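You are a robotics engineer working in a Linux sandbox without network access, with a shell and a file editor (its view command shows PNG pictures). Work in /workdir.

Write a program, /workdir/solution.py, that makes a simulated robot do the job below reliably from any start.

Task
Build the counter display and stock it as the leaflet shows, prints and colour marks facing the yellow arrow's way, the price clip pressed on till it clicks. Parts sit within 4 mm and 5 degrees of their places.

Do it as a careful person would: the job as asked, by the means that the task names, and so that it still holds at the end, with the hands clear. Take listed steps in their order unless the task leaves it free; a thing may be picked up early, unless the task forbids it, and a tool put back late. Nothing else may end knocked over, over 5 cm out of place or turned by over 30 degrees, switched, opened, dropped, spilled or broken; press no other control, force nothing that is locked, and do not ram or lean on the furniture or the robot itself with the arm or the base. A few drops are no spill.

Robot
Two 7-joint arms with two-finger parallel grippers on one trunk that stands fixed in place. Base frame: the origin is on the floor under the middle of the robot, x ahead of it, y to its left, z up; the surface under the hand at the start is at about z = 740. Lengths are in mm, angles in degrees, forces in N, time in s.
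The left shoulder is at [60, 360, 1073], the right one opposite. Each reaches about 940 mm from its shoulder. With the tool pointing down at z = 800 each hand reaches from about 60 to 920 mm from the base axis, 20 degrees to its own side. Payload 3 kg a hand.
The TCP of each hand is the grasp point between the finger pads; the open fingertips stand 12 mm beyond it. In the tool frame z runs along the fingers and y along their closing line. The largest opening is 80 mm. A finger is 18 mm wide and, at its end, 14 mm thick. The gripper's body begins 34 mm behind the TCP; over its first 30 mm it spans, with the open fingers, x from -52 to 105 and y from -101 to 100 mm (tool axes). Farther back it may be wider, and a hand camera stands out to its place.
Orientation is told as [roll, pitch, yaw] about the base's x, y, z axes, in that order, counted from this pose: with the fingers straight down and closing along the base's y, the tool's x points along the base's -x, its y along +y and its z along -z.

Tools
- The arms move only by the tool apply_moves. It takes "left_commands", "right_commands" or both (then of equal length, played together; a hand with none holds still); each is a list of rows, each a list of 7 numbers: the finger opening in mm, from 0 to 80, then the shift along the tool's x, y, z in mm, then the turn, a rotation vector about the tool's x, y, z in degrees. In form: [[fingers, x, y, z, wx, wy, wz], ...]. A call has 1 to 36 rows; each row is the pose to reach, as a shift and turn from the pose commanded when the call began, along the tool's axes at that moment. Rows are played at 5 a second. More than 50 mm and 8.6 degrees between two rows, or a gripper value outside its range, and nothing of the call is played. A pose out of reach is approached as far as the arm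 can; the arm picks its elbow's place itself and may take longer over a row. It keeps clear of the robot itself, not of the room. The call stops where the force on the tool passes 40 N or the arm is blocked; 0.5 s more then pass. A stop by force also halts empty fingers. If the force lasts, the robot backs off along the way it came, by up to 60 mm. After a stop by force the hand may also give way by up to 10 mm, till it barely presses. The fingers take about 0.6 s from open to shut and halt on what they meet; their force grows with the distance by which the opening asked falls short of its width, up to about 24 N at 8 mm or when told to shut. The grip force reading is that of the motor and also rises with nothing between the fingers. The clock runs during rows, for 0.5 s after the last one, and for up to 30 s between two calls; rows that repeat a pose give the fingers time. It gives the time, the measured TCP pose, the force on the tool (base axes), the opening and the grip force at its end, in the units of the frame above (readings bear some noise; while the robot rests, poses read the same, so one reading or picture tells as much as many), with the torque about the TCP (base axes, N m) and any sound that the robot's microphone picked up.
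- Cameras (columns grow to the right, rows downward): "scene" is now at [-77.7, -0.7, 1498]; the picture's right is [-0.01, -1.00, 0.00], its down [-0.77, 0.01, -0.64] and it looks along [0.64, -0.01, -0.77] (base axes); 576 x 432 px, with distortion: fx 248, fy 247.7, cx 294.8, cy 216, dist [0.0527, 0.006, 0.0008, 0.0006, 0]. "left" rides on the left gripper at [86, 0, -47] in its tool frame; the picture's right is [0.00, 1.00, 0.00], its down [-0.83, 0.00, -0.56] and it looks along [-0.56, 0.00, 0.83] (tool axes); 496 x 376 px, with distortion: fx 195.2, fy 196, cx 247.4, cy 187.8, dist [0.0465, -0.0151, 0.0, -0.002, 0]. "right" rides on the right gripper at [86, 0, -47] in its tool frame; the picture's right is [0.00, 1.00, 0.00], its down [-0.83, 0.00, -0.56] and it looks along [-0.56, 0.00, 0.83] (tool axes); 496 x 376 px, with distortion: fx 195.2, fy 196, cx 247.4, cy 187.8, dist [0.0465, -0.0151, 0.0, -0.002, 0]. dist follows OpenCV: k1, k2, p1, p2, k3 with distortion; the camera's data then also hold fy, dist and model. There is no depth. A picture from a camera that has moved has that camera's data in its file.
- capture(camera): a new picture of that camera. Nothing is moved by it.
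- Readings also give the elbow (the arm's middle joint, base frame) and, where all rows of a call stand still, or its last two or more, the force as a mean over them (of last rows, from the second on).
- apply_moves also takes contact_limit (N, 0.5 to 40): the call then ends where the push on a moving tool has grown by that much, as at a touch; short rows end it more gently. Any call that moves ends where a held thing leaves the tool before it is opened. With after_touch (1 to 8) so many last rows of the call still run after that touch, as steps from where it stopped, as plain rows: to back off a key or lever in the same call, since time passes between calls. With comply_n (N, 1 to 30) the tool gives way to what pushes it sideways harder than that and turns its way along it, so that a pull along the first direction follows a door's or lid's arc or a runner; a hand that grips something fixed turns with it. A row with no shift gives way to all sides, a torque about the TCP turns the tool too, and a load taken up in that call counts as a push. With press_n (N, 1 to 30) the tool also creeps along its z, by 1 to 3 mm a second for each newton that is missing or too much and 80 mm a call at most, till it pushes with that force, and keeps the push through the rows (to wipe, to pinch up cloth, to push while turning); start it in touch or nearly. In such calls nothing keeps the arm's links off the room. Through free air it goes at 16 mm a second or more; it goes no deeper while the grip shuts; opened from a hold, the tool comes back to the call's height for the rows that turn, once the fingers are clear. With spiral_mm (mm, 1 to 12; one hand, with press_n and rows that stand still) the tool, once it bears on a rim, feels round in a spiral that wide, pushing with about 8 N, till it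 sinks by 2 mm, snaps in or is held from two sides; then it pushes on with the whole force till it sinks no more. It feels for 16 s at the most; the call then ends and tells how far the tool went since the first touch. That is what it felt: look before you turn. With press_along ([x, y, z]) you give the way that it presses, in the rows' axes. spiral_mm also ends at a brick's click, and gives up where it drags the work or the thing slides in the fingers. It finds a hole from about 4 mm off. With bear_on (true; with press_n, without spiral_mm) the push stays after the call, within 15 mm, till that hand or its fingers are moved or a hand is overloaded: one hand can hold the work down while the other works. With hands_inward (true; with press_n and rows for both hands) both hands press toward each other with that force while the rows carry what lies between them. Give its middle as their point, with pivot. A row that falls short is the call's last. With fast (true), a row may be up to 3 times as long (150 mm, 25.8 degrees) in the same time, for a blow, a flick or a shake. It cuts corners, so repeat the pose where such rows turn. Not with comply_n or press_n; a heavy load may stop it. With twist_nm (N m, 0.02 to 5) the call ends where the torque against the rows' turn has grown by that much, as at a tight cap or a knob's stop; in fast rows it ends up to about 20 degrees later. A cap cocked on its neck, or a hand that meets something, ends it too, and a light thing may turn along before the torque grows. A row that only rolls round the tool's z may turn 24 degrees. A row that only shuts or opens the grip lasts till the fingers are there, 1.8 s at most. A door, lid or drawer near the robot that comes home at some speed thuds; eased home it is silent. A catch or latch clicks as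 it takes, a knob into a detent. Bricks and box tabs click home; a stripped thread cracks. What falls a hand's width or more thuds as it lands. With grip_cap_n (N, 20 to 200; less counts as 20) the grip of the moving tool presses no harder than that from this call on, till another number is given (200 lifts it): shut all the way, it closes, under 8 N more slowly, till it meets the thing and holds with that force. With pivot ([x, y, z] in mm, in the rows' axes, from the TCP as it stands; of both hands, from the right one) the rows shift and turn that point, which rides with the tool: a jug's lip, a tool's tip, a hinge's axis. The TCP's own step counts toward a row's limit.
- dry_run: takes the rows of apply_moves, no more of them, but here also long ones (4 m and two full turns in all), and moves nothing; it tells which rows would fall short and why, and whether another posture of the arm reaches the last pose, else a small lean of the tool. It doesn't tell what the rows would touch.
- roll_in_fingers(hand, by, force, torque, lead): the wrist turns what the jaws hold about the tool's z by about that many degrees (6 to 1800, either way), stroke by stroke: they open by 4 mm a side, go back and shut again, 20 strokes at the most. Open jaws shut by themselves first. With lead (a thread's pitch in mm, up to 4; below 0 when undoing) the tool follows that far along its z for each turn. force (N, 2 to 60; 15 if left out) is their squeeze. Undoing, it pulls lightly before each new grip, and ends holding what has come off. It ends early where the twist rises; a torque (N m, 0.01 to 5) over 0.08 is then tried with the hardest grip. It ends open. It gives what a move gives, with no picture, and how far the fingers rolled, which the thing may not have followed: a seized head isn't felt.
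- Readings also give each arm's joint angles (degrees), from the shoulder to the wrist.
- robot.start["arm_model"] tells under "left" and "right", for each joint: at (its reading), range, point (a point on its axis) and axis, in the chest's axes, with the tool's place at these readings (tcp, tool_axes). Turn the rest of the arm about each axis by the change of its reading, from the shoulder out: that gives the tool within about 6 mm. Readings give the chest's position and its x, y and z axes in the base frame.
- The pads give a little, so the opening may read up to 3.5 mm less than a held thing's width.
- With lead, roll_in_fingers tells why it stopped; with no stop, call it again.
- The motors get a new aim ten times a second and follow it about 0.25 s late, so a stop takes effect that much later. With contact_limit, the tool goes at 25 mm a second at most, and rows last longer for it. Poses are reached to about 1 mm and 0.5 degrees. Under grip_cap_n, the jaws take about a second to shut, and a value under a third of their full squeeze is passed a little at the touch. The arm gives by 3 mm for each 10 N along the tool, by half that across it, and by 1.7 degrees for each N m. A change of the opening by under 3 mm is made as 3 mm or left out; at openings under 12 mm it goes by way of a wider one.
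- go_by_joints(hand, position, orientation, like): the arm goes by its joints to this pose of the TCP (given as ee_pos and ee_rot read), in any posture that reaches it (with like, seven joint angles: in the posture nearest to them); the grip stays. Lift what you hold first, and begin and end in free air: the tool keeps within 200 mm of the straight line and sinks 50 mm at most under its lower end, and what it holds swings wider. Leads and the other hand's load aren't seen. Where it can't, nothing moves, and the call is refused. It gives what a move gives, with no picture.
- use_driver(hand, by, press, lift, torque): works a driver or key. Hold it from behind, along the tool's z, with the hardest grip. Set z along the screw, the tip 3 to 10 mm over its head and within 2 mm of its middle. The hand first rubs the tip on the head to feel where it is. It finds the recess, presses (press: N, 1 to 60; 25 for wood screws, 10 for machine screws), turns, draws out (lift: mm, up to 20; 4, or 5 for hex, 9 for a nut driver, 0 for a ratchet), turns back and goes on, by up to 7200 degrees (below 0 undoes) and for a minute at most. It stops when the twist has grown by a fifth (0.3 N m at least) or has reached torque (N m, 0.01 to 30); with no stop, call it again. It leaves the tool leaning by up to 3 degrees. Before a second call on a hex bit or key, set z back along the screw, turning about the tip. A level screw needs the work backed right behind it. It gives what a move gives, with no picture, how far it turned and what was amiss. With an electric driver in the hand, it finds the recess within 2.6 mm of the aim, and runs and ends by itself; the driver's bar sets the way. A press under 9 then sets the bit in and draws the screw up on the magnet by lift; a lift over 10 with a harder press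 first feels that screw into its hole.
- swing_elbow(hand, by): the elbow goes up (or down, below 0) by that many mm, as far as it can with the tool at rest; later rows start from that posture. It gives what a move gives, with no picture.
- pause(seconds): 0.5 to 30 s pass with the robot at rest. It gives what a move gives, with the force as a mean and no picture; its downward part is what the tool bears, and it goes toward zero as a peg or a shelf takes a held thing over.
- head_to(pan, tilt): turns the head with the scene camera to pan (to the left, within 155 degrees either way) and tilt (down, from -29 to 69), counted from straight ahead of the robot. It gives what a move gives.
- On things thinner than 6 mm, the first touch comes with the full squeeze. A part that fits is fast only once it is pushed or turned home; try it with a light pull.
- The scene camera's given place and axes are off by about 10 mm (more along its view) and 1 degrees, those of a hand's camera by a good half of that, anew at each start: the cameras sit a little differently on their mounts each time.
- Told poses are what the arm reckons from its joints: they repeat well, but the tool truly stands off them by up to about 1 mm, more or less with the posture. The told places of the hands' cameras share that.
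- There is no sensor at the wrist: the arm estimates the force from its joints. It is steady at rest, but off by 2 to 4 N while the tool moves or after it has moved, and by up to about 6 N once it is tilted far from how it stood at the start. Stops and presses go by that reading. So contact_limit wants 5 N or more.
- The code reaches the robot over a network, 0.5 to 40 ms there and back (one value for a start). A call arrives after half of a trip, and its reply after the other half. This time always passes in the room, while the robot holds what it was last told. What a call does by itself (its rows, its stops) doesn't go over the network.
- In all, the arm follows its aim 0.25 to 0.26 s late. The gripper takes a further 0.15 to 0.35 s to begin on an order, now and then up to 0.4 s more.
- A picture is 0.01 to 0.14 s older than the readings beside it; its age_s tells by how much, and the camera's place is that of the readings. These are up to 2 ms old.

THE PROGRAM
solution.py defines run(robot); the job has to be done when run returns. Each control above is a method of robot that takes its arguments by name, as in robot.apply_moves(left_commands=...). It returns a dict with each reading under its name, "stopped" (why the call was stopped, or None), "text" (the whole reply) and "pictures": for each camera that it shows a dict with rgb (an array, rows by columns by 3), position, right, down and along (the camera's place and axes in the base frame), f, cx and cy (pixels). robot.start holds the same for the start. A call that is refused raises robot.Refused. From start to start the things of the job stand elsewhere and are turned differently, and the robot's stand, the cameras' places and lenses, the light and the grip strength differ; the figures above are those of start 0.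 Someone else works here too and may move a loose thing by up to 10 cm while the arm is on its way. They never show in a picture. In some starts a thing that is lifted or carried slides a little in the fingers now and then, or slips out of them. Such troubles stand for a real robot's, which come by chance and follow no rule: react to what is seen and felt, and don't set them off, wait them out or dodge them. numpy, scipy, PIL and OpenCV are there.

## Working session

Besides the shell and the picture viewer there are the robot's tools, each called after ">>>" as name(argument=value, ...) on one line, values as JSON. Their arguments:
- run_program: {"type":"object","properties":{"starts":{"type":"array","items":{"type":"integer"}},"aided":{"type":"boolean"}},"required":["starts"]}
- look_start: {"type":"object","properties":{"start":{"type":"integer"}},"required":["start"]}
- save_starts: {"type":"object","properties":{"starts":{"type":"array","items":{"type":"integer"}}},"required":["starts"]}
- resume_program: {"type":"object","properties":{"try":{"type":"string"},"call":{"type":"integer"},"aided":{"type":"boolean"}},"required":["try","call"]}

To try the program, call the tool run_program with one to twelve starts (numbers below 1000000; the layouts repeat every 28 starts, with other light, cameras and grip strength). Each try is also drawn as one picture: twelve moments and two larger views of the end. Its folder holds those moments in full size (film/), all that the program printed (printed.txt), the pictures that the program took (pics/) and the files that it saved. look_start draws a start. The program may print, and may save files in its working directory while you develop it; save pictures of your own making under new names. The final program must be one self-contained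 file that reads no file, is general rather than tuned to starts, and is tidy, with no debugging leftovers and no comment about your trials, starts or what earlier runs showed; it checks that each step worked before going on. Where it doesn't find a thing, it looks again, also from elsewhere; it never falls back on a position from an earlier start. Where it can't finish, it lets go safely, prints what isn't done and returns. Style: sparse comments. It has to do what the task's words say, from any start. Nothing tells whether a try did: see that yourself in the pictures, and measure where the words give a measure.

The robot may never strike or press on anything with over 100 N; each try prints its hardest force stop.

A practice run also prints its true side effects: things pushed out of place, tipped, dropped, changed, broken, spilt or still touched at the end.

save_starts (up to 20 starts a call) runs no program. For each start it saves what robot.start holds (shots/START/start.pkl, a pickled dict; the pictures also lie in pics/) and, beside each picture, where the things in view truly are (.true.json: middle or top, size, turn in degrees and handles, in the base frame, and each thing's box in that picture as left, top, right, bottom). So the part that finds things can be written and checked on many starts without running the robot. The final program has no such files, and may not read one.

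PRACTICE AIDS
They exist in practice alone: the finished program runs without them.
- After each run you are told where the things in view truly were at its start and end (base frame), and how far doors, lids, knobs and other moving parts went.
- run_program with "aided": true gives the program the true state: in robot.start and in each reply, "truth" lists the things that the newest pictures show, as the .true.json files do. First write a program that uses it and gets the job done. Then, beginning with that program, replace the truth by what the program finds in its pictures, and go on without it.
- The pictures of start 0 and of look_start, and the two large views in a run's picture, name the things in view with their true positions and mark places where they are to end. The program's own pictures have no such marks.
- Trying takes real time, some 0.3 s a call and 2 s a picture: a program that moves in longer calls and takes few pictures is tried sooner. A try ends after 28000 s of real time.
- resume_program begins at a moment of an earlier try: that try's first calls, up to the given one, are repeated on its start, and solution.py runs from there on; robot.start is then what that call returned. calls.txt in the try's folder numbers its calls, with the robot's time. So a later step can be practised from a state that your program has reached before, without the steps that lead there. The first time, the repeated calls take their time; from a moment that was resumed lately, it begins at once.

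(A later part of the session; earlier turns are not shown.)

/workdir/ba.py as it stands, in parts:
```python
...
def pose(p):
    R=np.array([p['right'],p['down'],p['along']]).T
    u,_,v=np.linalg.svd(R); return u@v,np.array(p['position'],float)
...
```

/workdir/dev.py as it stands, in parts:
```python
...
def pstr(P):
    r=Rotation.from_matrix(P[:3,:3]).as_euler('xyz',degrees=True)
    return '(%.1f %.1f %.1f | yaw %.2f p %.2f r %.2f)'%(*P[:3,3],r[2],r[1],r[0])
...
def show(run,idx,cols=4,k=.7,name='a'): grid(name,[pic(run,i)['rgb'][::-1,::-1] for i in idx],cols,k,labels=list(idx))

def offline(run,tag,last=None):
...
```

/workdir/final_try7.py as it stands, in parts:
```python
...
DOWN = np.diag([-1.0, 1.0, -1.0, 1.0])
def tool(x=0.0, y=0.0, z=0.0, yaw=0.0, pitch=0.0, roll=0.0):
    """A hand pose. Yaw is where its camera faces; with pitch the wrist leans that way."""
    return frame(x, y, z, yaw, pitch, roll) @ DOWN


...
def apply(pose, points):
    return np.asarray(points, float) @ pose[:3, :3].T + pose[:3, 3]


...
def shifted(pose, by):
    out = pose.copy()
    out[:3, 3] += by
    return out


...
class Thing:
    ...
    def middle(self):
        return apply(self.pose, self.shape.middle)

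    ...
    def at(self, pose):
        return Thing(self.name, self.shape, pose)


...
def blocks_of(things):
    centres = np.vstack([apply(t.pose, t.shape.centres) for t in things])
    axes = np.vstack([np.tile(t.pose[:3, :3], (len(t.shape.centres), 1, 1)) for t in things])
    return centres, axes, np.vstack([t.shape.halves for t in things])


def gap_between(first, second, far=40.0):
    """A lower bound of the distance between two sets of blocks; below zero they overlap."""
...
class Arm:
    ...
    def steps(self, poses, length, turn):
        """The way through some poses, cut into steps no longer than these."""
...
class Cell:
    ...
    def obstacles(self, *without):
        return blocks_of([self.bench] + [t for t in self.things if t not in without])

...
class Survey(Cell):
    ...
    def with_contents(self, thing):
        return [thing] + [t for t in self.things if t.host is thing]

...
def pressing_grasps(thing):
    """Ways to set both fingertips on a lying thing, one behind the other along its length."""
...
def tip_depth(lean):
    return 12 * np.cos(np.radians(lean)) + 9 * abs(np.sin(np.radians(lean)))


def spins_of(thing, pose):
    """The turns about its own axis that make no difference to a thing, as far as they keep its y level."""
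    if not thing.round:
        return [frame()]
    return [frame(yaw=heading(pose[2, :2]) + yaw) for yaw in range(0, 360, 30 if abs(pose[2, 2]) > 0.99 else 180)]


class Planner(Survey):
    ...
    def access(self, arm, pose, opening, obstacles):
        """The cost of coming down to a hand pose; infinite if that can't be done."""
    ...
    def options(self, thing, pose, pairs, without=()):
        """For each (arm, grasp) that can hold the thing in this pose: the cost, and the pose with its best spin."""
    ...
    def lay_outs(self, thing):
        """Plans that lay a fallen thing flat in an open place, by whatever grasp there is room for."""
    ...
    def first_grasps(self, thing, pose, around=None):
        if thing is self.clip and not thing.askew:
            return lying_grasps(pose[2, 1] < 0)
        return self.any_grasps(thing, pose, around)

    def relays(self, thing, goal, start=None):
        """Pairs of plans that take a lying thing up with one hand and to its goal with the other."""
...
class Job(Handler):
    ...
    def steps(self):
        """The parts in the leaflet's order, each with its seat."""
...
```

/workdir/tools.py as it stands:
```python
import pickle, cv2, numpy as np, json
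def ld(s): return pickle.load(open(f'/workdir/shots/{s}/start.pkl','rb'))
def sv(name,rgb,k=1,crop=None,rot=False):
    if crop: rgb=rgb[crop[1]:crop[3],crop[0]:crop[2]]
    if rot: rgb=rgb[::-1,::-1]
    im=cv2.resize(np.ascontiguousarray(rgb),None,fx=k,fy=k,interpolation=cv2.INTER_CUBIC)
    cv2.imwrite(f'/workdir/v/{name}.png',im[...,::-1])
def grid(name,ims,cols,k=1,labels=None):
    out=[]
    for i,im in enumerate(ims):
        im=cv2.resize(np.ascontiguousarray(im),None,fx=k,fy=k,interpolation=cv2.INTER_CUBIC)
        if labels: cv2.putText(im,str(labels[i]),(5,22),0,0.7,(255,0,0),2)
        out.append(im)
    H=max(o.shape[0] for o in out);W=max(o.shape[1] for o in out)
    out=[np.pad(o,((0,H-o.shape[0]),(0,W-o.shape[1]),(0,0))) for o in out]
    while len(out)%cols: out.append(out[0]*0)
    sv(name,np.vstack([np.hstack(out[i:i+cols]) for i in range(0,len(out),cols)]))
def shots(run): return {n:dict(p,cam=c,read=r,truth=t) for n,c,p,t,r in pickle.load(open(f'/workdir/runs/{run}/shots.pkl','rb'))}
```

```bash
cd /workdir && ls runs/071_start293/p[0-9]*.pkl | wc -l && cat > t200.py <<'E'
from dev import *
J=offline('071_start293',99)
t=J.part['green serum']
print(pstr(t.pose),t.askew,t.host)
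for o in J.things:
    if np.linalg.norm(o.middle[:2]-t.middle[:2])<260: print(o.name,pstr(o.pose),'gap %.1f'%gap_between(blocks_of([o]),blocks_of([t]),200) if o is not t else '')
seat=[s for th,s in J.steps() if th is t][0]; goal=seat.goal()
start=t.pose@spins_of(t,t.pose)[0]
g=J.first_grasps(t,start); print('any grasps',len(g))
pairs=J.pairs(t,g); print(len(pairs))
picks=J.options(t,start,pairs); print('picks',len(picks))
for n in picks: print(pairs[n][0].name,picks[n][0],pairs[n][1].cost,pstr(start@pairs[n][1].pose@DOWN))
print('relays',len(J.relays(t,goal)),'layouts',len(J.lay_outs(t)))
n=len(glob.glob('runs/071_start293/p[0-9]*.pkl'))
show('071_start293',[n-1,n-2,n-3,n-4],2,1.2)
E
python t200.py
```

```text
123
(522.1 -193.1 763.1 | yaw 90.69 p 0.00 r 90.00) False None
tray (530.8 -292.6 749.0 | yaw -88.85 p 0.00 r 0.00) gap 0.1
base (533.3 8.9 740.0 | yaw -77.88 p 0.00 r 0.00) gap 63.6
brace (625.3 27.1 784.1 | yaw -78.10 p -0.35 r -0.05) gap 89.0
far wing (565.7 -98.5 742.7 | yaw -78.42 p 1.21 r 0.02) gap 67.4
cream tier (571.5 17.2 851.3 | yaw -78.21 p 0.05 r -0.13) gap 75.0
lip balm tier (475.5 -3.4 779.4 | yaw -78.31 p -0.07 r 0.29) gap 58.1
serum tier (523.8 6.3 815.3 | yaw -78.28 p 0.05 r 0.03) gap 59.8
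green cream (572.6 17.3 858.3 | yaw -78.35 p 0.13 r 0.07) gap 176.0
yellow cream (586.3 -46.6 857.9 | yaw -79.01 p 0.59 r 0.71) gap 112.8
pink lip balm (403.8 -295.1 749.0 | yaw -89.55 p 0.00 r 0.00) gap 108.6
green lip balm (401.5 -183.4 749.0 | yaw -88.56 p 0.00 r 0.00) gap 109.5
clip (427.3 -13.6 780.0 | yaw -77.93 p 0.26 r 0.11) gap 126.6
green serum (522.1 -193.1 763.1 | yaw 90.69 p 0.00 r 90.00) 
any grasps 0
0
picks 0
relays 0 layouts 0
```

View /workdir/v/a.png

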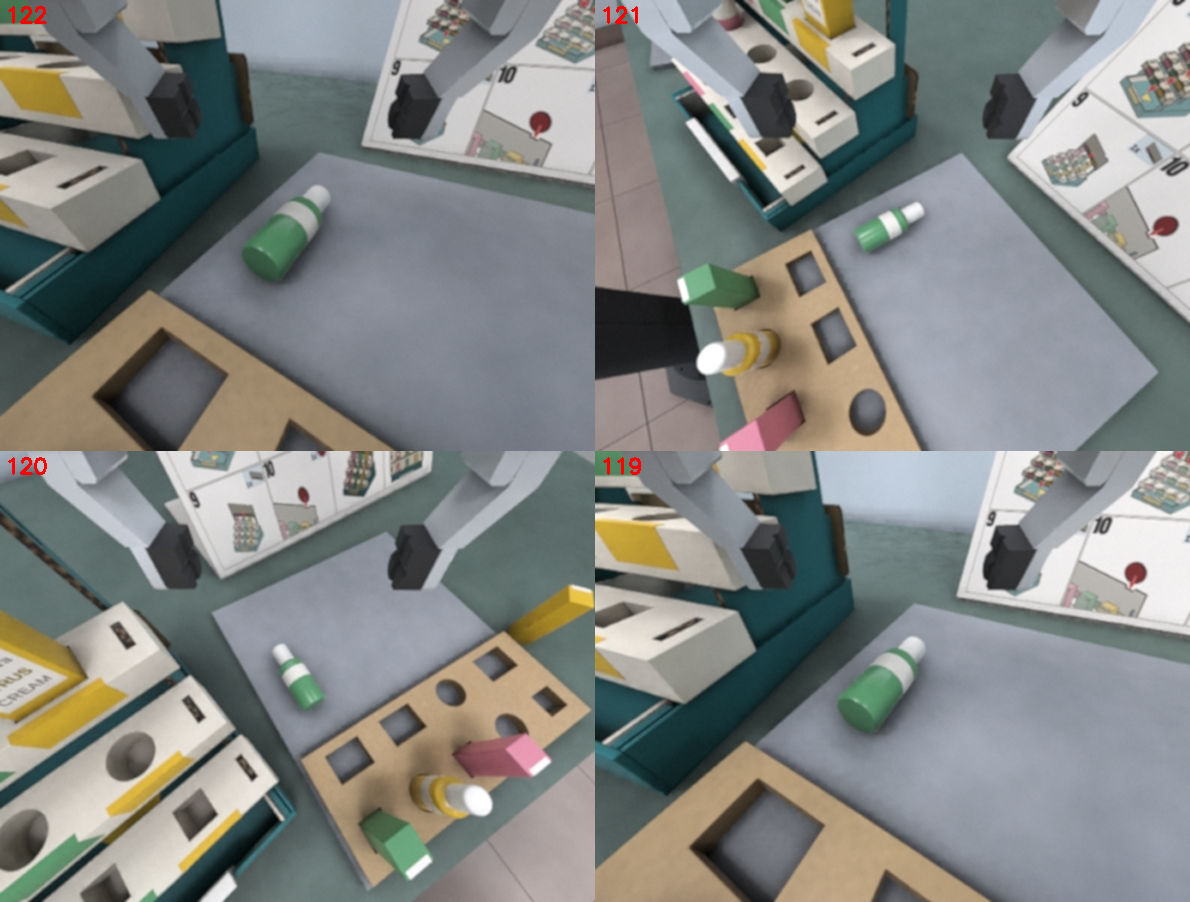

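```bash
cd /workdir && grep -n "SIZES\b" src/b_models.py | head; grep -n "def serum\|def bottle" -A14 src/b_models.py; grep -n "def hand_shape\|def palm_shape\|def finger" -A16 src/b_models.py | head -70
```

```text
9:SIZES = {'cream': (36.0, 26.0, 84.0), 'serum': (28.0, 28.0, 78.0), 'lip balm': (22.0, 22.0, 72.0)}
71:    width, depth, _ = SIZES[kind]
83:    width, depth, height = SIZES[kind]
91:def bottle_shape(colour, r=14.0, low=29.8, high=44.4, neck=52.0, cap=8.9, top=77.8):
92-    rings = [(r, 0, low, colour), (r, low, high, 'label'), (r, high, neck, colour), (cap, neck, top, 'label')]
93-    return Shape([Prism(circle(0, 0, radius), 2, z0, z1, material) for radius, z0, z1, material in rings],
94-                 [(-r, r, -r, r, 0, neck), (-cap, cap, -cap, cap, neck, top)])
95-
96-
97-def goods_shape(kind, colour):
98-    return bottle_shape(colour) if kind == 'serum' else carton_shape(kind, colour)
99-
100-
101-CARD_SLOTS = {'brace': -35.0, 'header': 0.0, 'near wing': 35.0, 'far wing': 70.0}
102-
103-
104-def rack_shape(w=139.5, front=-129.7, back=100.0, fin=-90.0, thick=2.0, left=-5.0, right=115.0, high=25.7,
105-               stand=-80.0, tall=29.0, comb=50.0, wide=8.0, teeth=15.0):
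146:def palm_shape():
147-    return Shape([box(*b, 'hand') for b in PALM])
148-
149-
150-@functools.cache
151:def hand_shape(opening):
152-    """A hand with its wrist and camera, in the tool's frame."""
153-    parts, blocks = palm_shape().prisms[:6], PALM[:]
154-    y = opening / 2
155-    for s in (-1, 1):
156-        parts += [box(-9, 9, s * y, s * (y + 14), -7, 12, 'hand'),
157-                  Prism([(s * (y + a), z) for a, z in ((6, -7), (15, -7), (27, -34), (12, -34))], 0, -11, 11, 'hand')]
158-        blocks += [(-9, 9, s * y, s * (y + 14), -5, 12), (-10, 10, s * y, s * (y + 17), -13, -5),
159-                   (-11, 11, s * (y + 5), s * (y + 22), -23, -13), (-11, 11, s * (y + 5), s * (y + 27), -34, -23)]
160-    return Shape(parts, blocks)
```

```bash
cd /workdir && cat src/i_hands.py
```

```text
# ---------------------------------------------------------------- picking up and putting in

Seat = collections.namedtuple('Seat', 'goal depth hosts play hook aside', defaults=(0, 0))
Home = collections.namedtuple('Home', 'pose host arm grasp')
HOVER = 20.0
LIGHT_GRIP, FULL_GRIP = 20, 200
FIRMLY = (0.5, 0.3, 0.5, 0.4, 0.5, 0.4)
RETRIES = ((0, 0), (0, 0), (0, 1.1), (0, -1.1), (1.1, 0), (-1.1, 0), (0, 2.1), (0, -2.1), (1.3, 1.3), (-1.3, -1.3),
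           (1.3, -1.3), (-1.3, 1.3), (0, 3.1), (0, -3.1))


class Handler(Planner):
    """Picks things up and sets them down, looking before and after."""

    home = None

    def nearby(self, thing, views):
        """What shares a holder with a thing and stands close to it, as far as these views show it."""
        return [t for t in self.things if t is not thing and thing.host and thing.host in (t, t.host)
                and np.linalg.norm(t.middle - thing.middle) < t.shape.radius + thing.shape.radius + 30
                and any(view.inside(view.project(t.corners)).mean() > 0.3 for view in views)]

    def recheck(self, thing, views):
        """Brings a thing's pose up to date; it has to be about where it was."""
        if not thing.host and gap_between(blocks_of([thing]), blocks_of([self.base]), 120) < 100:
            self.check_base(views)
        before = thing.pose
        evidence = [Evidence(view, [t for t in self.things if t is not thing]) for view in views]
        things = [thing, *self.nearby(thing, views)]
        support, _ = fit(views, things, self.freedoms(things), self.things, (6, 3))[thing]
        log('  recheck',thing.name,'%.2f'%support,untwist(inv(before)@thing.pose))
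        reviewed, thing.reviewed = thing.reviewed, False
        if reviewed and support < 0.25:
            thing.pose = before
            return
        if not (thing.host or thing.askew or reviewed):
            stay, found = self.rate(thing, thing.pose, evidence, False), self.search(thing, evidence, (thing.middle, 130))
            if found.merit > 1.3 * stay.merit + 50 and np.linalg.norm(thing.at(found.pose).middle - thing.middle) > 4:
                thing.pose, support = found.pose, 0
        if support < 0.25 or apart(before, thing.pose)[0] > 9:
            raise Moved(thing, 'is not where it was')

    def lower(self, arm, pose, slow, limit, up=UP):
        """Goes down to a pose, gently within some spans of height above it. Gives the height left."""
        heights, height = [], (arm.aim - pose)[:3, 3] @ up
        while height > 0:
            gentle = any(low < height < high + 3 for low, high in slow)
            height = max(0, height - (1.2 if gentle else 4.5))
            heights.append(height)
        self.move(arm, *(shifted(pose, h * up) for h in heights), rest=0, bearing=True, contact_limit=limit)
        return (arm.pose - pose)[:3, 3] @ up

    def approach(self, thing, arm, grasp, pick):
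        """Brings the open fingers just over a thing, by a last look at it. Gives the pose of the grasp."""
        spin = inv(thing.pose) @ pick
        pose = pick @ grasp.pose
        over = shifted(pose, 50 * way_up(pose))
        self.make_room(arm, [pose, over])
        self.fingers(arm, grasp.opening, grip_cap_n=FULL_GRIP)
        self.travel(arm, over, rest=2)
        self.recheck(thing, [self.picture(arm)])
        thing.pose = thing.pose @ spin
        pose = thing.pose @ grasp.pose
        self.move(arm, shifted(pose, 27 * way_up(pose)), rest=0)
        return pose

    def grip(self, thing, arm, grasp, pick):
        pose = self.approach(thing, arm, grasp, pick)
        up, host = way_up(pose), thing.host
        if grasp.touch:
            left = self.lower(arm, shifted(pose, -3.5 * up), [(0, 14)], 5, up) - 3.5
            self.move(arm, shifted(pose, max(left + 1, -1) * up), bearing=True)
        else:
            left = self.lower(arm, pose, [(10, 24)], 8, up)
        if left > 2.5 or (grasp.width and not self.close_on(thing, arm, grasp)):
            arm.misses.append(pose)
            self.move(arm, shifted(pose, 50 * up))
            raise Moved(thing, 'could not be reached by the fingers' if left > 2.5 else 'was not between the fingers')
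        self.home = Home(thing.pose, host, arm, grasp)

    def close_on(self, thing, arm, grasp):
        """Shuts the fingers, and opens them again if they don't meet the width expected."""
        self.fingers(arm, 0)
        if abs(arm.opening - grasp.width + 0.5) > min(4.5, 1 + grasp.width / 4):
            self.fingers(arm, grasp.opening)
            return False
        # The jaws centre and square what they hold, and squash what is hollow.
        slip = untwist(inv(arm.pose) @ thing.pose @ grasp.pose) * [1, 0, 1, 0, 1, 0]
        arm.held, arm.grip, arm.width = thing, twist(slip) @ inv(grasp.pose), arm.opening
        if thing.hollow and abs(grasp.pose[:3, 1] @ (thing.shape.high - thing.shape.low)) < grasp.width + 1:
            squash = np.clip(1 - (arm.opening + 0.6) / grasp.width, 0, 0.05)
            thing.shape = joined((thing.usual, np.diag([*(1 - squash * abs(grasp.pose[:3, 1])), 1])))
        thing.host, thing.askew = None, False
        arm.settle(arm.pose)
        return True

    def lift(self, arm):
        self.move(arm, raised(arm.aim, 14), step=4, rest=0, contact_limit=20)

    def let_go(self, arm, opening):
        if arm.held:
            arm.release()
            self.fingers(arm, opening)
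        self.move(arm, raised(arm.aim, 22), step=12, rest=0, contact_limit=12)
        self.move(arm, raised(arm.aim, 28), rest=2)

    def watch(self, arm, final):
        """Brings the other hand's camera to where it sees the foot of the held thing from the side, if it can."""
        thing = arm.held
        low, high = thing.shape.low, thing.shape.high
        points = grid_of(thing.pose, *np.c_[low, (low + high) / 2, high][:2], [low[2] - 10, low[2] + 15])
        keep_off = [arm.hand(final, 80), arm.hand(raised(final, 70), 80), thing.at(final @ arm.grip)]
        try:
            self.aim_at(self.other(arm), points, 180 + 0.25 * thing.shape.radius, azimuth=heading(arm.pose[:, 1]),
                        dip=36, either=True, extra=self.body(arm), keep_off=keep_off)
            return [self.other(arm)]
        except Trouble:
            log('  no watcher')
            return []

    def fit_held(self, arm, views):
        """Fits the held thing from several guesses of how it has slid; it has slid only if that fits plainly better."""
        thing = arm.held
        others = [t for t in self.things if t is not thing]
        evidence = [Evidence(view, others) for view in views]
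        area = sum(e.gain(thing)[1] for e in evidence) + 200

        def rate(pose, sigma, radii, tries):
            trial = thing.at(pose)
            support, _ = fit(views, [trial], [Free([trial], sigma, arm.pose)], others, radii, tries)[trial]
            gained, covered = sum(e.gain(trial) for e in evidence)
            shift, tilt = apart(thing.pose, trial.pose)
            doubt = 0.003 * np.hypot(shift, tilt) + min(tilt, 4.5) * 1.2 / thing.shape.radius + 0.05 * (tries > 0)
            merit = support * min(1, 0.6 + 0.5 * covered / area) + gained / area - doubt
            return Find(merit, gained / area, support, trial.pose)

        finds = [rate(thing.pose, FIRMLY, (3, 2.5), 0)]
        near = [(0, down, 0) for down in range(-4, 21, 4)] + [(3, 0, 0), (-3, 0, 0), (0, 2, 4), (0, 2, -4)]
        far = list(itertools.product((0, 5, -5), (-10, 0, 5, 10, 16), (0, 8, -8, 18, -18)))
        if thing.card:
            far += itertools.product((0, 7, -7), (0, 8, 16), (30, -30, 44, -44, 58, -58))
        for slides in (near, far):
            finds += [rate(raised(arm.pose @ twist([aside, 0, 0, 0, turn, 0]) @ arm.grip, -down),
                           (2, 0.4, 2, 0.6, 2.5, 0.6), (10, 4, 2.5), 100) for aside, down, turn in slides]
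            best = max(finds, key=lambda find: find.merit)
            if best.support > (0.47 if thing.card else 0.4):
                break
        log('  held still %.2f %.2f %.2f slid %.2f %.2f %.2f'%(*finds[0][:3],*max(finds[1:],key=lambda f:f[0])[:3]),untwist(inv(arm.pose)@max(finds[1:],key=lambda f:f[0])[3]@inv(thing.pose)@arm.pose))
        if best.support > 0.2:
            thing.pose = best.pose

    def sight(self, arm, hosts, views):
        """Finds how a thing lies in the fingers and how its hosts stand. Gives the most that any has shifted."""
        thing = arm.held
        before = {t: t.corners for t in (thing, *hosts)}
        log_before=thing.pose
        wobbles = [Free([view], [1, 1, 1, 0.15, 0.15, 0.15]) for view in views if view.camera != arm.name]
        if hosts:
            fit(views, hosts, [*self.freedoms(hosts), *wobbles], self.things, (9, 4))
        self.fit_held(arm, views)
        held = Free([thing], FIRMLY, arm.pose)
        r=fit(views, [thing, *hosts], [held, *self.freedoms(hosts), *wobbles], self.things, (3, 2.5), 0)
        arm.grip = inv(arm.pose) @ thing.pose
        log('  sight',thing.name,untwist(inv(arm.pose)@thing.pose@inv(log_before)@arm.pose),' '.join('%s %.2f/%d'%(t.name[:7],*q) for t,q in r.items()))
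        if self.base in hosts:
            self.check_base(views)
        return max(np.linalg.norm(t.corners - corners, axis=1).max() for t, corners in before.items())

    def press_home(self, arm):
        """Pushes harder and harder till there is a click, which may also come as the push eases."""
        start = arm.aim
        while not self.clicked() and arm.force[2] < 28 and arm.aim[2, 3] > start[2, 3] - 17:
            self.move(arm, raised(arm.aim, -2), bearing=True)
        while not self.clicked() and arm.aim[2, 3] < start[2, 3] + 3:
            self.move(arm, raised(arm.aim, 2), bearing=True)
        return self.clicked()

    def clicked(self):
        return any('snap' in sound or 'click' in sound for sound in self.sounds)

    def descend(self, arm, seat, hand):
        """Lowers a held thing into its seat. One with a hook first lays its long leg against what it hangs on."""
        if seat.hook:
            self.move(arm, hand(seat.depth + 9, -2.5), rest=0)
            if self.lower(arm, hand(seat.hook, -2.5), [(0, 9)], 8) > 2.5:
                return False
            self.move(arm, hand(seat.hook, 0.5), step=1, bearing=True)
        else:
            self.move(arm, hand(seat.depth + 9), rest=0)
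        self.sounds.clear()
        left = self.lower(arm, hand(-2, 0.5 if seat.hook else 0), [(seat.depth - 3, seat.depth + 3), (0, 3)], 8) - 2
        log('  lowered',arm.held.name,'left %.1f'%left)
        if arm.held is self.clip:
            return self.clicked() or (left < 5 and self.press_home(arm))
        return left < 5

    def sits(self, thing, seat, slack=1.0):
        """Whether a thing is in its seat, as far as it is known."""
        off = abs(untwist(inv(seat.goal()) @ thing.pose))
        if thing.round:
            off[3:] = np.degrees(np.arccos(min(1, thing.pose[2, 2]))), 0, 0
        log('  sits',thing.name,off)
        return np.linalg.norm(off[:3]) < 3.8 * slack and off[3:].max() < (7 if thing in self.wings else 4.5) * slack

    def turned(self, arm, grasp):
        """Whether a card has turned far in the fingers."""
        return arm.held.card and apart(arm.held.pose @ grasp.pose, arm.pose)[1] > 11

    def free_place(self, arm, rests, *hands):
        """Where on the table a held thing can stand or lie in one of some rests, with room for the hand in these poses."""
        thing, obstacles = arm.held, self.obstacles(arm.held)
        spots = itertools.islice(self.free_spots(thing), 12)
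        rests = [thing.centred(rest) for rest in lying(thing.shape, (0, 0)) + rests]
        places = [spot @ frame(yaw=yaw) @ rest for spot in spots for yaw in range(0, 360, 45) for rest in rests]
        costs = [sum(self.access(arm, raised(place, 3) @ hand, arm.width + 8, obstacles) for hand in hands)
                 for place in places]
        if min(costs, default=np.inf) == np.inf:
            raise Trouble(f'there is no room to set the {thing.name} down')
        return places[np.argmin(costs)]

    def regrip(self, arm, grasp):
        """Stands a card on the table and grips it anew."""
        thing = arm.held
        arm.grip = inv(arm.pose) @ thing.pose
        place = self.free_place(arm, [], grasp.pose, inv(arm.grip))
        log('  REGRIP',thing.name,pstr(place),untwist(arm.grip@grasp.pose))
        self.stand(arm, place)
        self.fingers(arm, grasp.width + 6)
        self.move(arm, place @ grasp.pose, step=4, contact_limit=10)
        self.fingers(arm, 0)
        arm.grip = inv(arm.pose) @ place
        self.lift(arm)

    def look_at_card(self, arm, grasp, goal):
        """Sees, high above its goal, whether a card hangs as it should, and puts that right."""
        for _ in range(3):
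            self.travel(arm, arm.eased(at_height(goal @ grasp.pose, 1090)), rest=2)
            self.fit_held(arm, [self.picture(arm)])
            if not self.turned(arm, grasp):
                return
            self.regrip(arm, grasp)
        raise Trouble(f'the {arm.held.name} keeps turning in the fingers')

    def insert(self, arm, grasp, seat, spin):
        thing = arm.held
        hosts = [t for t in seat.hosts if t in self.things]
        size = (thing.shape.high - thing.shape.low)[:2]
        lengthwise = frame(yaw=90 * size.argmax())
        along = across = end = 0
        as_taken = arm.grip

        def hand(lift, back=0):
            # A long part that was held up at one end is tried again with only that end moved.
            nudge = frame(along, across / (1 + abs(end)), 0, end * np.degrees(across / size.max()))
            return raised(seat.goal() @ lengthwise @ nudge @ inv(lengthwise) @ frame(0, back) @ spin, lift) @ inv(arm.grip)

        def hover():
            if thing.card:
                self.look_at_card(arm, grasp, seat.goal())
            self.make_room(arm, [hand(0), hand(seat.depth + HOVER)])
            self.travel(arm, hand(seat.depth + HOVER, seat.aside), rest=2)
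            return self.watch(arm, hand(0)) + [arm]

        watchers = hover()
        for number, (along, across) in enumerate(RETRIES):
            if number % 3 == 2 and thing.goods:
                arm.grip = as_taken
                arm.settle(arm.pose)
            for _ in range(3):
                shift = self.sight(arm, hosts, [self.picture(a) for a in watchers])
                rise = (thing.pose @ lengthwise)[2, 0] * size.max()
                if number and abs(rise) > 6:
                    end = np.sign(rise)
                if shift < 3:
                    break
                if self.turned(arm, grasp) or self.gap_to_other(arm, [hand(0), hand(seat.depth + HOVER)]) < 6:
                    log('  REHOVER')
                    watchers = hover()
                else:
                    self.move(arm, hand(seat.depth + HOVER), step=20, rest=2)
            if self.descend(arm, seat, hand):
                self.move(arm, raised(arm.pose, 0.3), rest=1, bearing=True)
                if thing is not self.clip:
                    self.sight(arm, hosts, [self.picture(a) for a in watchers])
                if thing is self.clip or self.sits(thing, seat, 2.1 if thing.goods else 1.4):
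                    goal, play = seat.goal() @ spin, np.multiply(seat.play, [2, 2, 0, 1, 1, 1])
                    off = np.clip(untwist(inv(goal) @ thing.pose), -play, play)
                    self.put(thing, goal @ twist(off), seat.hosts[0], seat.play)
                    self.let_go(arm, grasp.opening)
                    return
            self.move(arm, raised(arm.aim, 4), step=2, rest=0, bearing=True)
            self.move(arm, at_height(arm.aim, hand(seat.depth + HOVER)[2, 3]), step=12, rest=2)
        raise Trouble(f'the {thing.name} does not go in')

    def stand(self, arm, place):
        """Lowers a held thing to a place, till it is borne."""
        thing = arm.held
        self.make_room(arm, [place @ inv(arm.grip)])
        self.travel(arm, raised(place, 25) @ inv(arm.grip), rest=2)
        self.sight(arm, [], [self.picture(arm)])
        self.move(arm, raised(place, 12) @ inv(arm.grip), rest=0)
        left = self.lower(arm, raised(place, -9) @ inv(arm.grip), [(0, 12)], 6) - 9
        log('  set down',thing.name,'left %.1f'%left)
        if left < -8.3:
            raise Trouble(f'nothing bears the {thing.name}')

    def set_down(self, arm, opening, place):
        self.stand(arm, place)
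        self.put(arm.held, place)
        self.let_go(arm, opening)

    def set_in_rack(self, arm, grasp, place):
        place = inv(self.rack.pose) @ place
        self.insert(arm, grasp, Seat(lambda: self.rack.pose @ place, 15, [self.rack], IN_RACK[arm.held.name]), frame())

    def put_back(self):
        """Sets what is held where it stood or, if it had fallen or can't go back, on a free spot."""
        for arm in (arm for arm in self.arms if arm.held):
            home, opening = self.home, min(80, arm.width + 14)
            if arm.held.card and home.host is self.rack:
                self.set_in_rack(arm, home.grasp, home.pose)
            elif arm is home.arm and home.pose[2, 2] > 0.99:
                with contextlib.suppress(Trouble):
                    self.set_down(arm, opening, home.pose)
            if arm.held:
                self.set_down(arm, opening, self.free_place(arm, arm.held.rests, inv(arm.grip)))

    def hand_over(self, giver, opening, taker, grasp, meeting):
        """One hand holds a thing in the air, and the other takes it by another grasp."""
        thing = giver.held
        self.travel(giver, meeting @ inv(giver.grip), rest=2)
        # Two full grips at once can crush a carton.
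        squeeze = LIGHT_GRIP if thing.hollow else FULL_GRIP
        self.fingers(giver, 0, grip_cap_n=squeeze)
        self.fingers(taker, grasp.opening, grip_cap_n=squeeze)
        for _ in range(3):
            self.travel(taker, thing.pose @ grasp.pose @ frame(0, 0, -40), rest=2)
            view = self.picture(taker)
            self.sight(giver, [], [view, self.picture(giver)])
            view.pose, seen = view.told @ taker.mount, thing.at(thing.pose)
            r=fit([view], [seen], [Free([seen], [1.2, 1.2, 1.2, 0.3, 0.3, 0.3])], radii=(5, 2.5))
            log('  taker sees',untwist(inv(thing.pose)@seen.pose),r[seen])
            pose = seen.pose @ grasp.pose
            if self.clearance(taker, [pose @ frame(0, 0, -40), pose], blocks_of([giver.hand()])) < 0:
                raise Trouble(f'the {thing.name} has turned in the fingers')
            self.move(taker, pose @ frame(0, 0, -25), rest=0)
            if not self.move(taker, pose, step=4, contact_limit=6):
                thing.pose = seen.pose
                if self.close_on(thing, taker, grasp):
                    giver.release()
                    self.fingers(giver, opening)
                    self.fingers(taker, 0, grip_cap_n=FULL_GRIP)
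                    self.move(giver, giver.aim @ frame(0, 0, -50), step=12, rest=0)
                    return
            self.move(taker, pose @ frame(0, 0, -40), step=12)
        raise Trouble(f'the {thing.name} does not pass from hand to hand')
```

```bash
cd /workdir && sed -n 136,146p src/b_models.py; cat > t201.py <<'E'
from dev import *
J=offline('071_start293',99)
t=J.part['green serum']
seat=[s for th,s in J.steps() if th is t][0]; goal=seat.goal()
P0=t.pose
for dy in (40,30,20,10,0,-10,-20,-30,-40,-50):
    t.pose=shifted(P0,[0,dy,0])
    start=t.pose@spins_of(t,t.pose)[0]
    gap=min(gap_between(blocks_of([o]),blocks_of([t]),200) for o in J.with_contents(J.base))
    n0=len(J.options(t,start,J.pairs(t,J.first_grasps(t,start))))
    mid=apply(start,[0,0,26]); out=[]
    for sk in (20,-20,35,-35,45,-45):
        op=28/np.cos(np.radians(sk))+18*abs(np.tan(np.radians(sk)))+8
        n=sum(J.access(a,tool(*mid+[0,0,1],t.bearing+sk+y,lean),op,J.obstacles(t))<np.inf for a in J.arms for y in (0,180) for lean in (0,15,-15,28,-28,42,-42))
        out.append(n)
    rake=[]
    for lean in (0,8,15,22,30):
        way=np.array([0,-1,0.]); 
        n=sum(J.access(a,tool(*mid-way*(26+lean/5)+[0,0,-11+tip_depth(lean)],t.bearing+90+y,l),8,J.obstacles(t))<np.inf for a in J.arms for y in (0,180) for l in {lean,-lean})
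        rake.append(n)
    pr=len(J.options(t,start,J.pairs(t,pressing_grasps(t.at(start)))))
    print(dy,'gap %.0f'%gap,'plain',n0,'skew',out,'rake',rake,'press',pr)
E
python t201.py
```

```text
    return Shape([box(-455, -230, -75, 75, -70, 70, 'hand'), box(-230, 55, -62, 62, -62, 62, 'hand'),
                  box(-230, 55, 40, 132, -55, 55, 'hand')])


PALM = [(-23, 23, -102, 102, -70, -34), (-28, 28, -99, 99, -125, -70), (-53, -23, -18, 18, -84, -44),
        (-50, 50, -50, 50, -190, -110), (-62, 62, -100, 100, -150, -118), (-70, 70, -70, 70, -290, -190),
        (23, 80, -7, 7, -100, -68), (70, 114, -19, 19, -86, -47)]


@functools.cache
def palm_shape():Traceback (most recent call last):
  File "/workdir/t201.py", line 21, in <module>
    pr=len(J.options(t,start,J.pairs(t,pressing_grasps(t.at(start)))))
                                       ~~~~~~~~~~~~~~~^^^^^^^^^^^^^
  File "/workdir/src/h_plan.py", line 55, in pressing_grasps
    top = inv(thing.pose) @ frame(*middle[:2], middle[2] + 2 if thing.card else thing.corners[:, 2].max(), thing.bearing)
                                                                ^^^^^^^^^^
AttributeError: 'Thing' object has no attribute 'card'
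```

```bash
cd /workdir && sed -i 's/pressing_grasps(t.at(start))/pressing_grasps(t)/' t201.py && python t201.py
```

```text
40 gap 19 plain 0 skew [0, 0, 0, 0, 0, 0] rake [0, 0, 0, 0, 0] press 0
30 gap 29 plain 0 skew [0, 0, 0, 0, 0, 0] rake [0, 0, 0, 0, 0] press 0
20 gap 38 plain 0 skew [0, 0, 0, 0, 0, 0] rake [0, 0, 0, 0, 0] press 0
10 gap 48 plain 0 skew [0, 0, 0, 0, 0, 0] rake [0, 0, 0, np.int64(2), np.int64(2)] press 0
0 gap 58 plain 0 skew [0, 0, 0, 0, 0, 0] rake [0, 0, np.int64(2), np.int64(2), np.int64(3)] press 0
-10 gap 68 plain 0 skew [0, 0, 0, 0, 0, np.int64(4)] rake [np.int64(2), np.int64(2), np.int64(2), np.int64(2), np.int64(2)] press 0
-20 gap 78 plain 0 skew [0, 0, 0, np.int64(4), 0, np.int64(4)] rake [np.int64(2), np.int64(2), np.int64(2), np.int64(4), np.int64(2)] press 0
-30 gap 87 plain 34 skew [np.int64(4), np.int64(4), np.int64(4), np.int64(4), np.int64(4), np.int64(4)] rake [np.int64(2), np.int64(4), np.int64(2), np.int64(3), np.int64(2)] press 0
-40 gap 97 plain 54 skew [np.int64(4), np.int64(4), np.int64(4), np.int64(4), np.int64(4), np.int64(4)] rake [np.int64(2), np.int64(4), np.int64(2), np.int64(2), np.int64(2)] press 0
-50 gap 107 plain 53 skew [np.int64(4), np.int64(4), np.int64(4), np.int64(4), np.int64(4), np.int64(4)] rake [np.int64(2), np.int64(4), np.int64(2), np.int64(2), np.int64(2)] press 0
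```

```bash
cd /workdir && grep -n "def bearing" -B1 -A6 src/*.py; grep -n "def tool" -A4 src/*.py; grep -n "def floor" -A10 src/*.py; grep -n "def middle" -A4 src/*.py; cat xd.py; cat devstate.py | head -80
```

```text
src/g_survey.py-32-    @property
src/g_survey.py:33:    def bearing(self):
src/g_survey.py-34-        """The heading of its longest axis that lies about level."""
src/g_survey.py-35-        return heading(self.pose[:, np.argmax((self.shape.high - self.shape.low) * (abs(self.pose[2, :3]) < 0.7))])
src/g_survey.py-36-
src/g_survey.py-37-    def resting(self, pose):
src/g_survey.py-38-        return any(abs(pose[2, :3] - rest[2, :3]).max() < 0.1 for rest in self.rests)
src/g_survey.py-39-
src/a_geom.py:38:def tool(x=0.0, y=0.0, z=0.0, yaw=0.0, pitch=0.0, roll=0.0):
src/a_geom.py-39-    """A hand pose. Yaw is where its camera faces; with pitch the wrist leans that way."""
src/a_geom.py-40-    return frame(x, y, z, yaw, pitch, roll) @ DOWN
src/a_geom.py-41-
src/a_geom.py-42-
src/g_survey.py:113:    def floor(self, places):
src/g_survey.py-114-        """The height of the table, or of a plate on it, at some places."""
src/g_survey.py-115-        heights = np.full(len(places), TABLE)
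src/g_survey.py-116-        for thing in (self.rack, self.tray, self.base):
src/g_survey.py-117-            if thing in self.things:
src/g_survey.py-118-                local = apply(inv(thing.pose), np.c_[places, heights])[:, :2]
src/g_survey.py-119-                over = (abs(local - thing.shape.centres[0, :2]) < thing.shape.halves[0, :2] + 7).all(1)
src/g_survey.py-120-                heights[over] = TABLE + 2 * thing.shape.halves[0, 2]
src/g_survey.py-121-        return heights
src/g_survey.py-122-
src/g_survey.py-123-    def rate(self, thing, pose, evidence, rough=True):
src/a_geom.py:196:    def middle(self):
src/a_geom.py-197-        return apply(self.pose, self.shape.middle)
src/a_geom.py-198-
src/a_geom.py-199-    @property
src/a_geom.py-200-    def corners(self):

_lift=Job.lift; _rng=np.random.default_rng(SEED); _dropped=set()
def _lift2(J,arm):
    _lift(J,arm); t=arm.held
    if t.name in _dropped or not any(t.name.endswith(d) for d in DROP): return
    _dropped.add(t.name); seat=dict(J.steps())[t]
    try: way=next(J.routes(arm,arm.aim,raised(seat.goal(),seat.depth+HOVER)@inv(arm.grip),J.around(arm),load=(t,arm.grip)))
    except StopIteration: way=[raised(arm.aim,100)]
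    P=arm.steps([arm.aim,*way],15,8); k=min(len(P)-1,int(_rng.uniform(5,13))); J.move(arm,*P[:k+1],rest=0)
    log('  DROP',t.name,pstr(t.pose)); J.fingers(arm,min(80,arm.width+8)); J.fingers(arm,0); J.check_grip()
Job.lift=_lift2
def run(robot):
    J=Job(Spy(robot).fill() if RESUME else Spy(robot))
    if RESUME: load_state(J,'/workdir/runs/%s/state_%d.pkl'%RESUME); J.robot.n+=2
    else: J.survey()
    for i,(thing,seat) in enumerate(J.steps()):
        if RESUME and i<RESUME[1]: continue
        if i>STOP: break
        save_state(J,i); log('== step',i,thing.name,'call',J.robot.n)
        try: J.install(thing,seat)
        except Exception as e:
            log('FAIL',repr(e),' < '.join('%s:%d'%(f.name,f.lineno) for f in traceback.extract_tb(e.__traceback__)[::-1])); save_state(J,100+i)
            if i in(1,2,4,5,6,16) or any(a.held for a in J.arms): break
import os,traceback
def save_state(J,tag):
    st=dict(bench=J.bench.pose,table=J.table,n=J.robot.n,np=J.robot.np,things=[(t.name,t.pose,t.host and t.host.name,t.play,t.sure,t.askew) for t in J.things],arms=[(a.mount,a.camera,a.asked,a.aim,a.moves) for a in J.arms],
            last={k:v for k,v in J.robot.last.items() if k not in('pictures','truth')},model=J.robot.start['arm_model'],held=[(a.held and a.held.name,a.grip,getattr(a,'width',0)) for a in J.arms],
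            over=[(v.image,v.pose) for v in getattr(J,'overviews',[])])
    _pk.dump(st,open('state_%s.pkl'%tag,'wb'))
def load_state(J,path):
    st=_pk.load(open(path,'rb'))
    for n,p,h,pl,*su in st['things']: J.put(J.part[n],p,h and J.part[h],pl); J.part[n].sure,J.part[n].askew=(su+[False,False])[:2]
    L=J.part['leaflet']
    if L.pose[2,2]>.99: L.pose=L.pose@frame(0,0,5,roll=-30.7)
    for a,s in zip(J.arms,st['arms']): a.mount,a.camera,a.asked,a.aim,a.moves=s
    J.robot.n=st['n']; J.overviews=[]; J.bench.pose=frame(*J.tray.pose[:2,3]-[228,0],TABLE); J.table=ConvexHull(np.maximum(st["table"].points,[J.tray.pose[0,3]-208,-np.inf]))
    for a,(im,p) in zip(J.arms,st['over']):
        v=View(J.robot.start['pictures'][a.name],a.name,np.eye(4),[],J.table); v.image,v.pose=im,p; J.overviews.append(v)

_sight=Job.sight
def _sight2(J,arm,hosts,views):
    d=dict(np=J.robot.np,nv=len(views),cams=[v.camera for v in views],arm=arm.name,held=arm.held.name,hosts=[h.name for h in hosts],grip=arm.grip,poses=[a.pose for a in J.arms],joints=[a.joints for a in J.arms],
        things=[(t.name,t.pose,t.host and t.host.name,t.play) for t in J.things],shape=(arm.held.shape.high-arm.held.shape.low)/(arm.held.usual.high-arm.held.usual.low))
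    r=_sight(J,arm,hosts,views); d['after']={t.name:t.pose for t in J.things}
    _pk.dump(d,open('sight_%03d.pkl'%d['np'],'wb')); return r
Job.sight=_sight2
```

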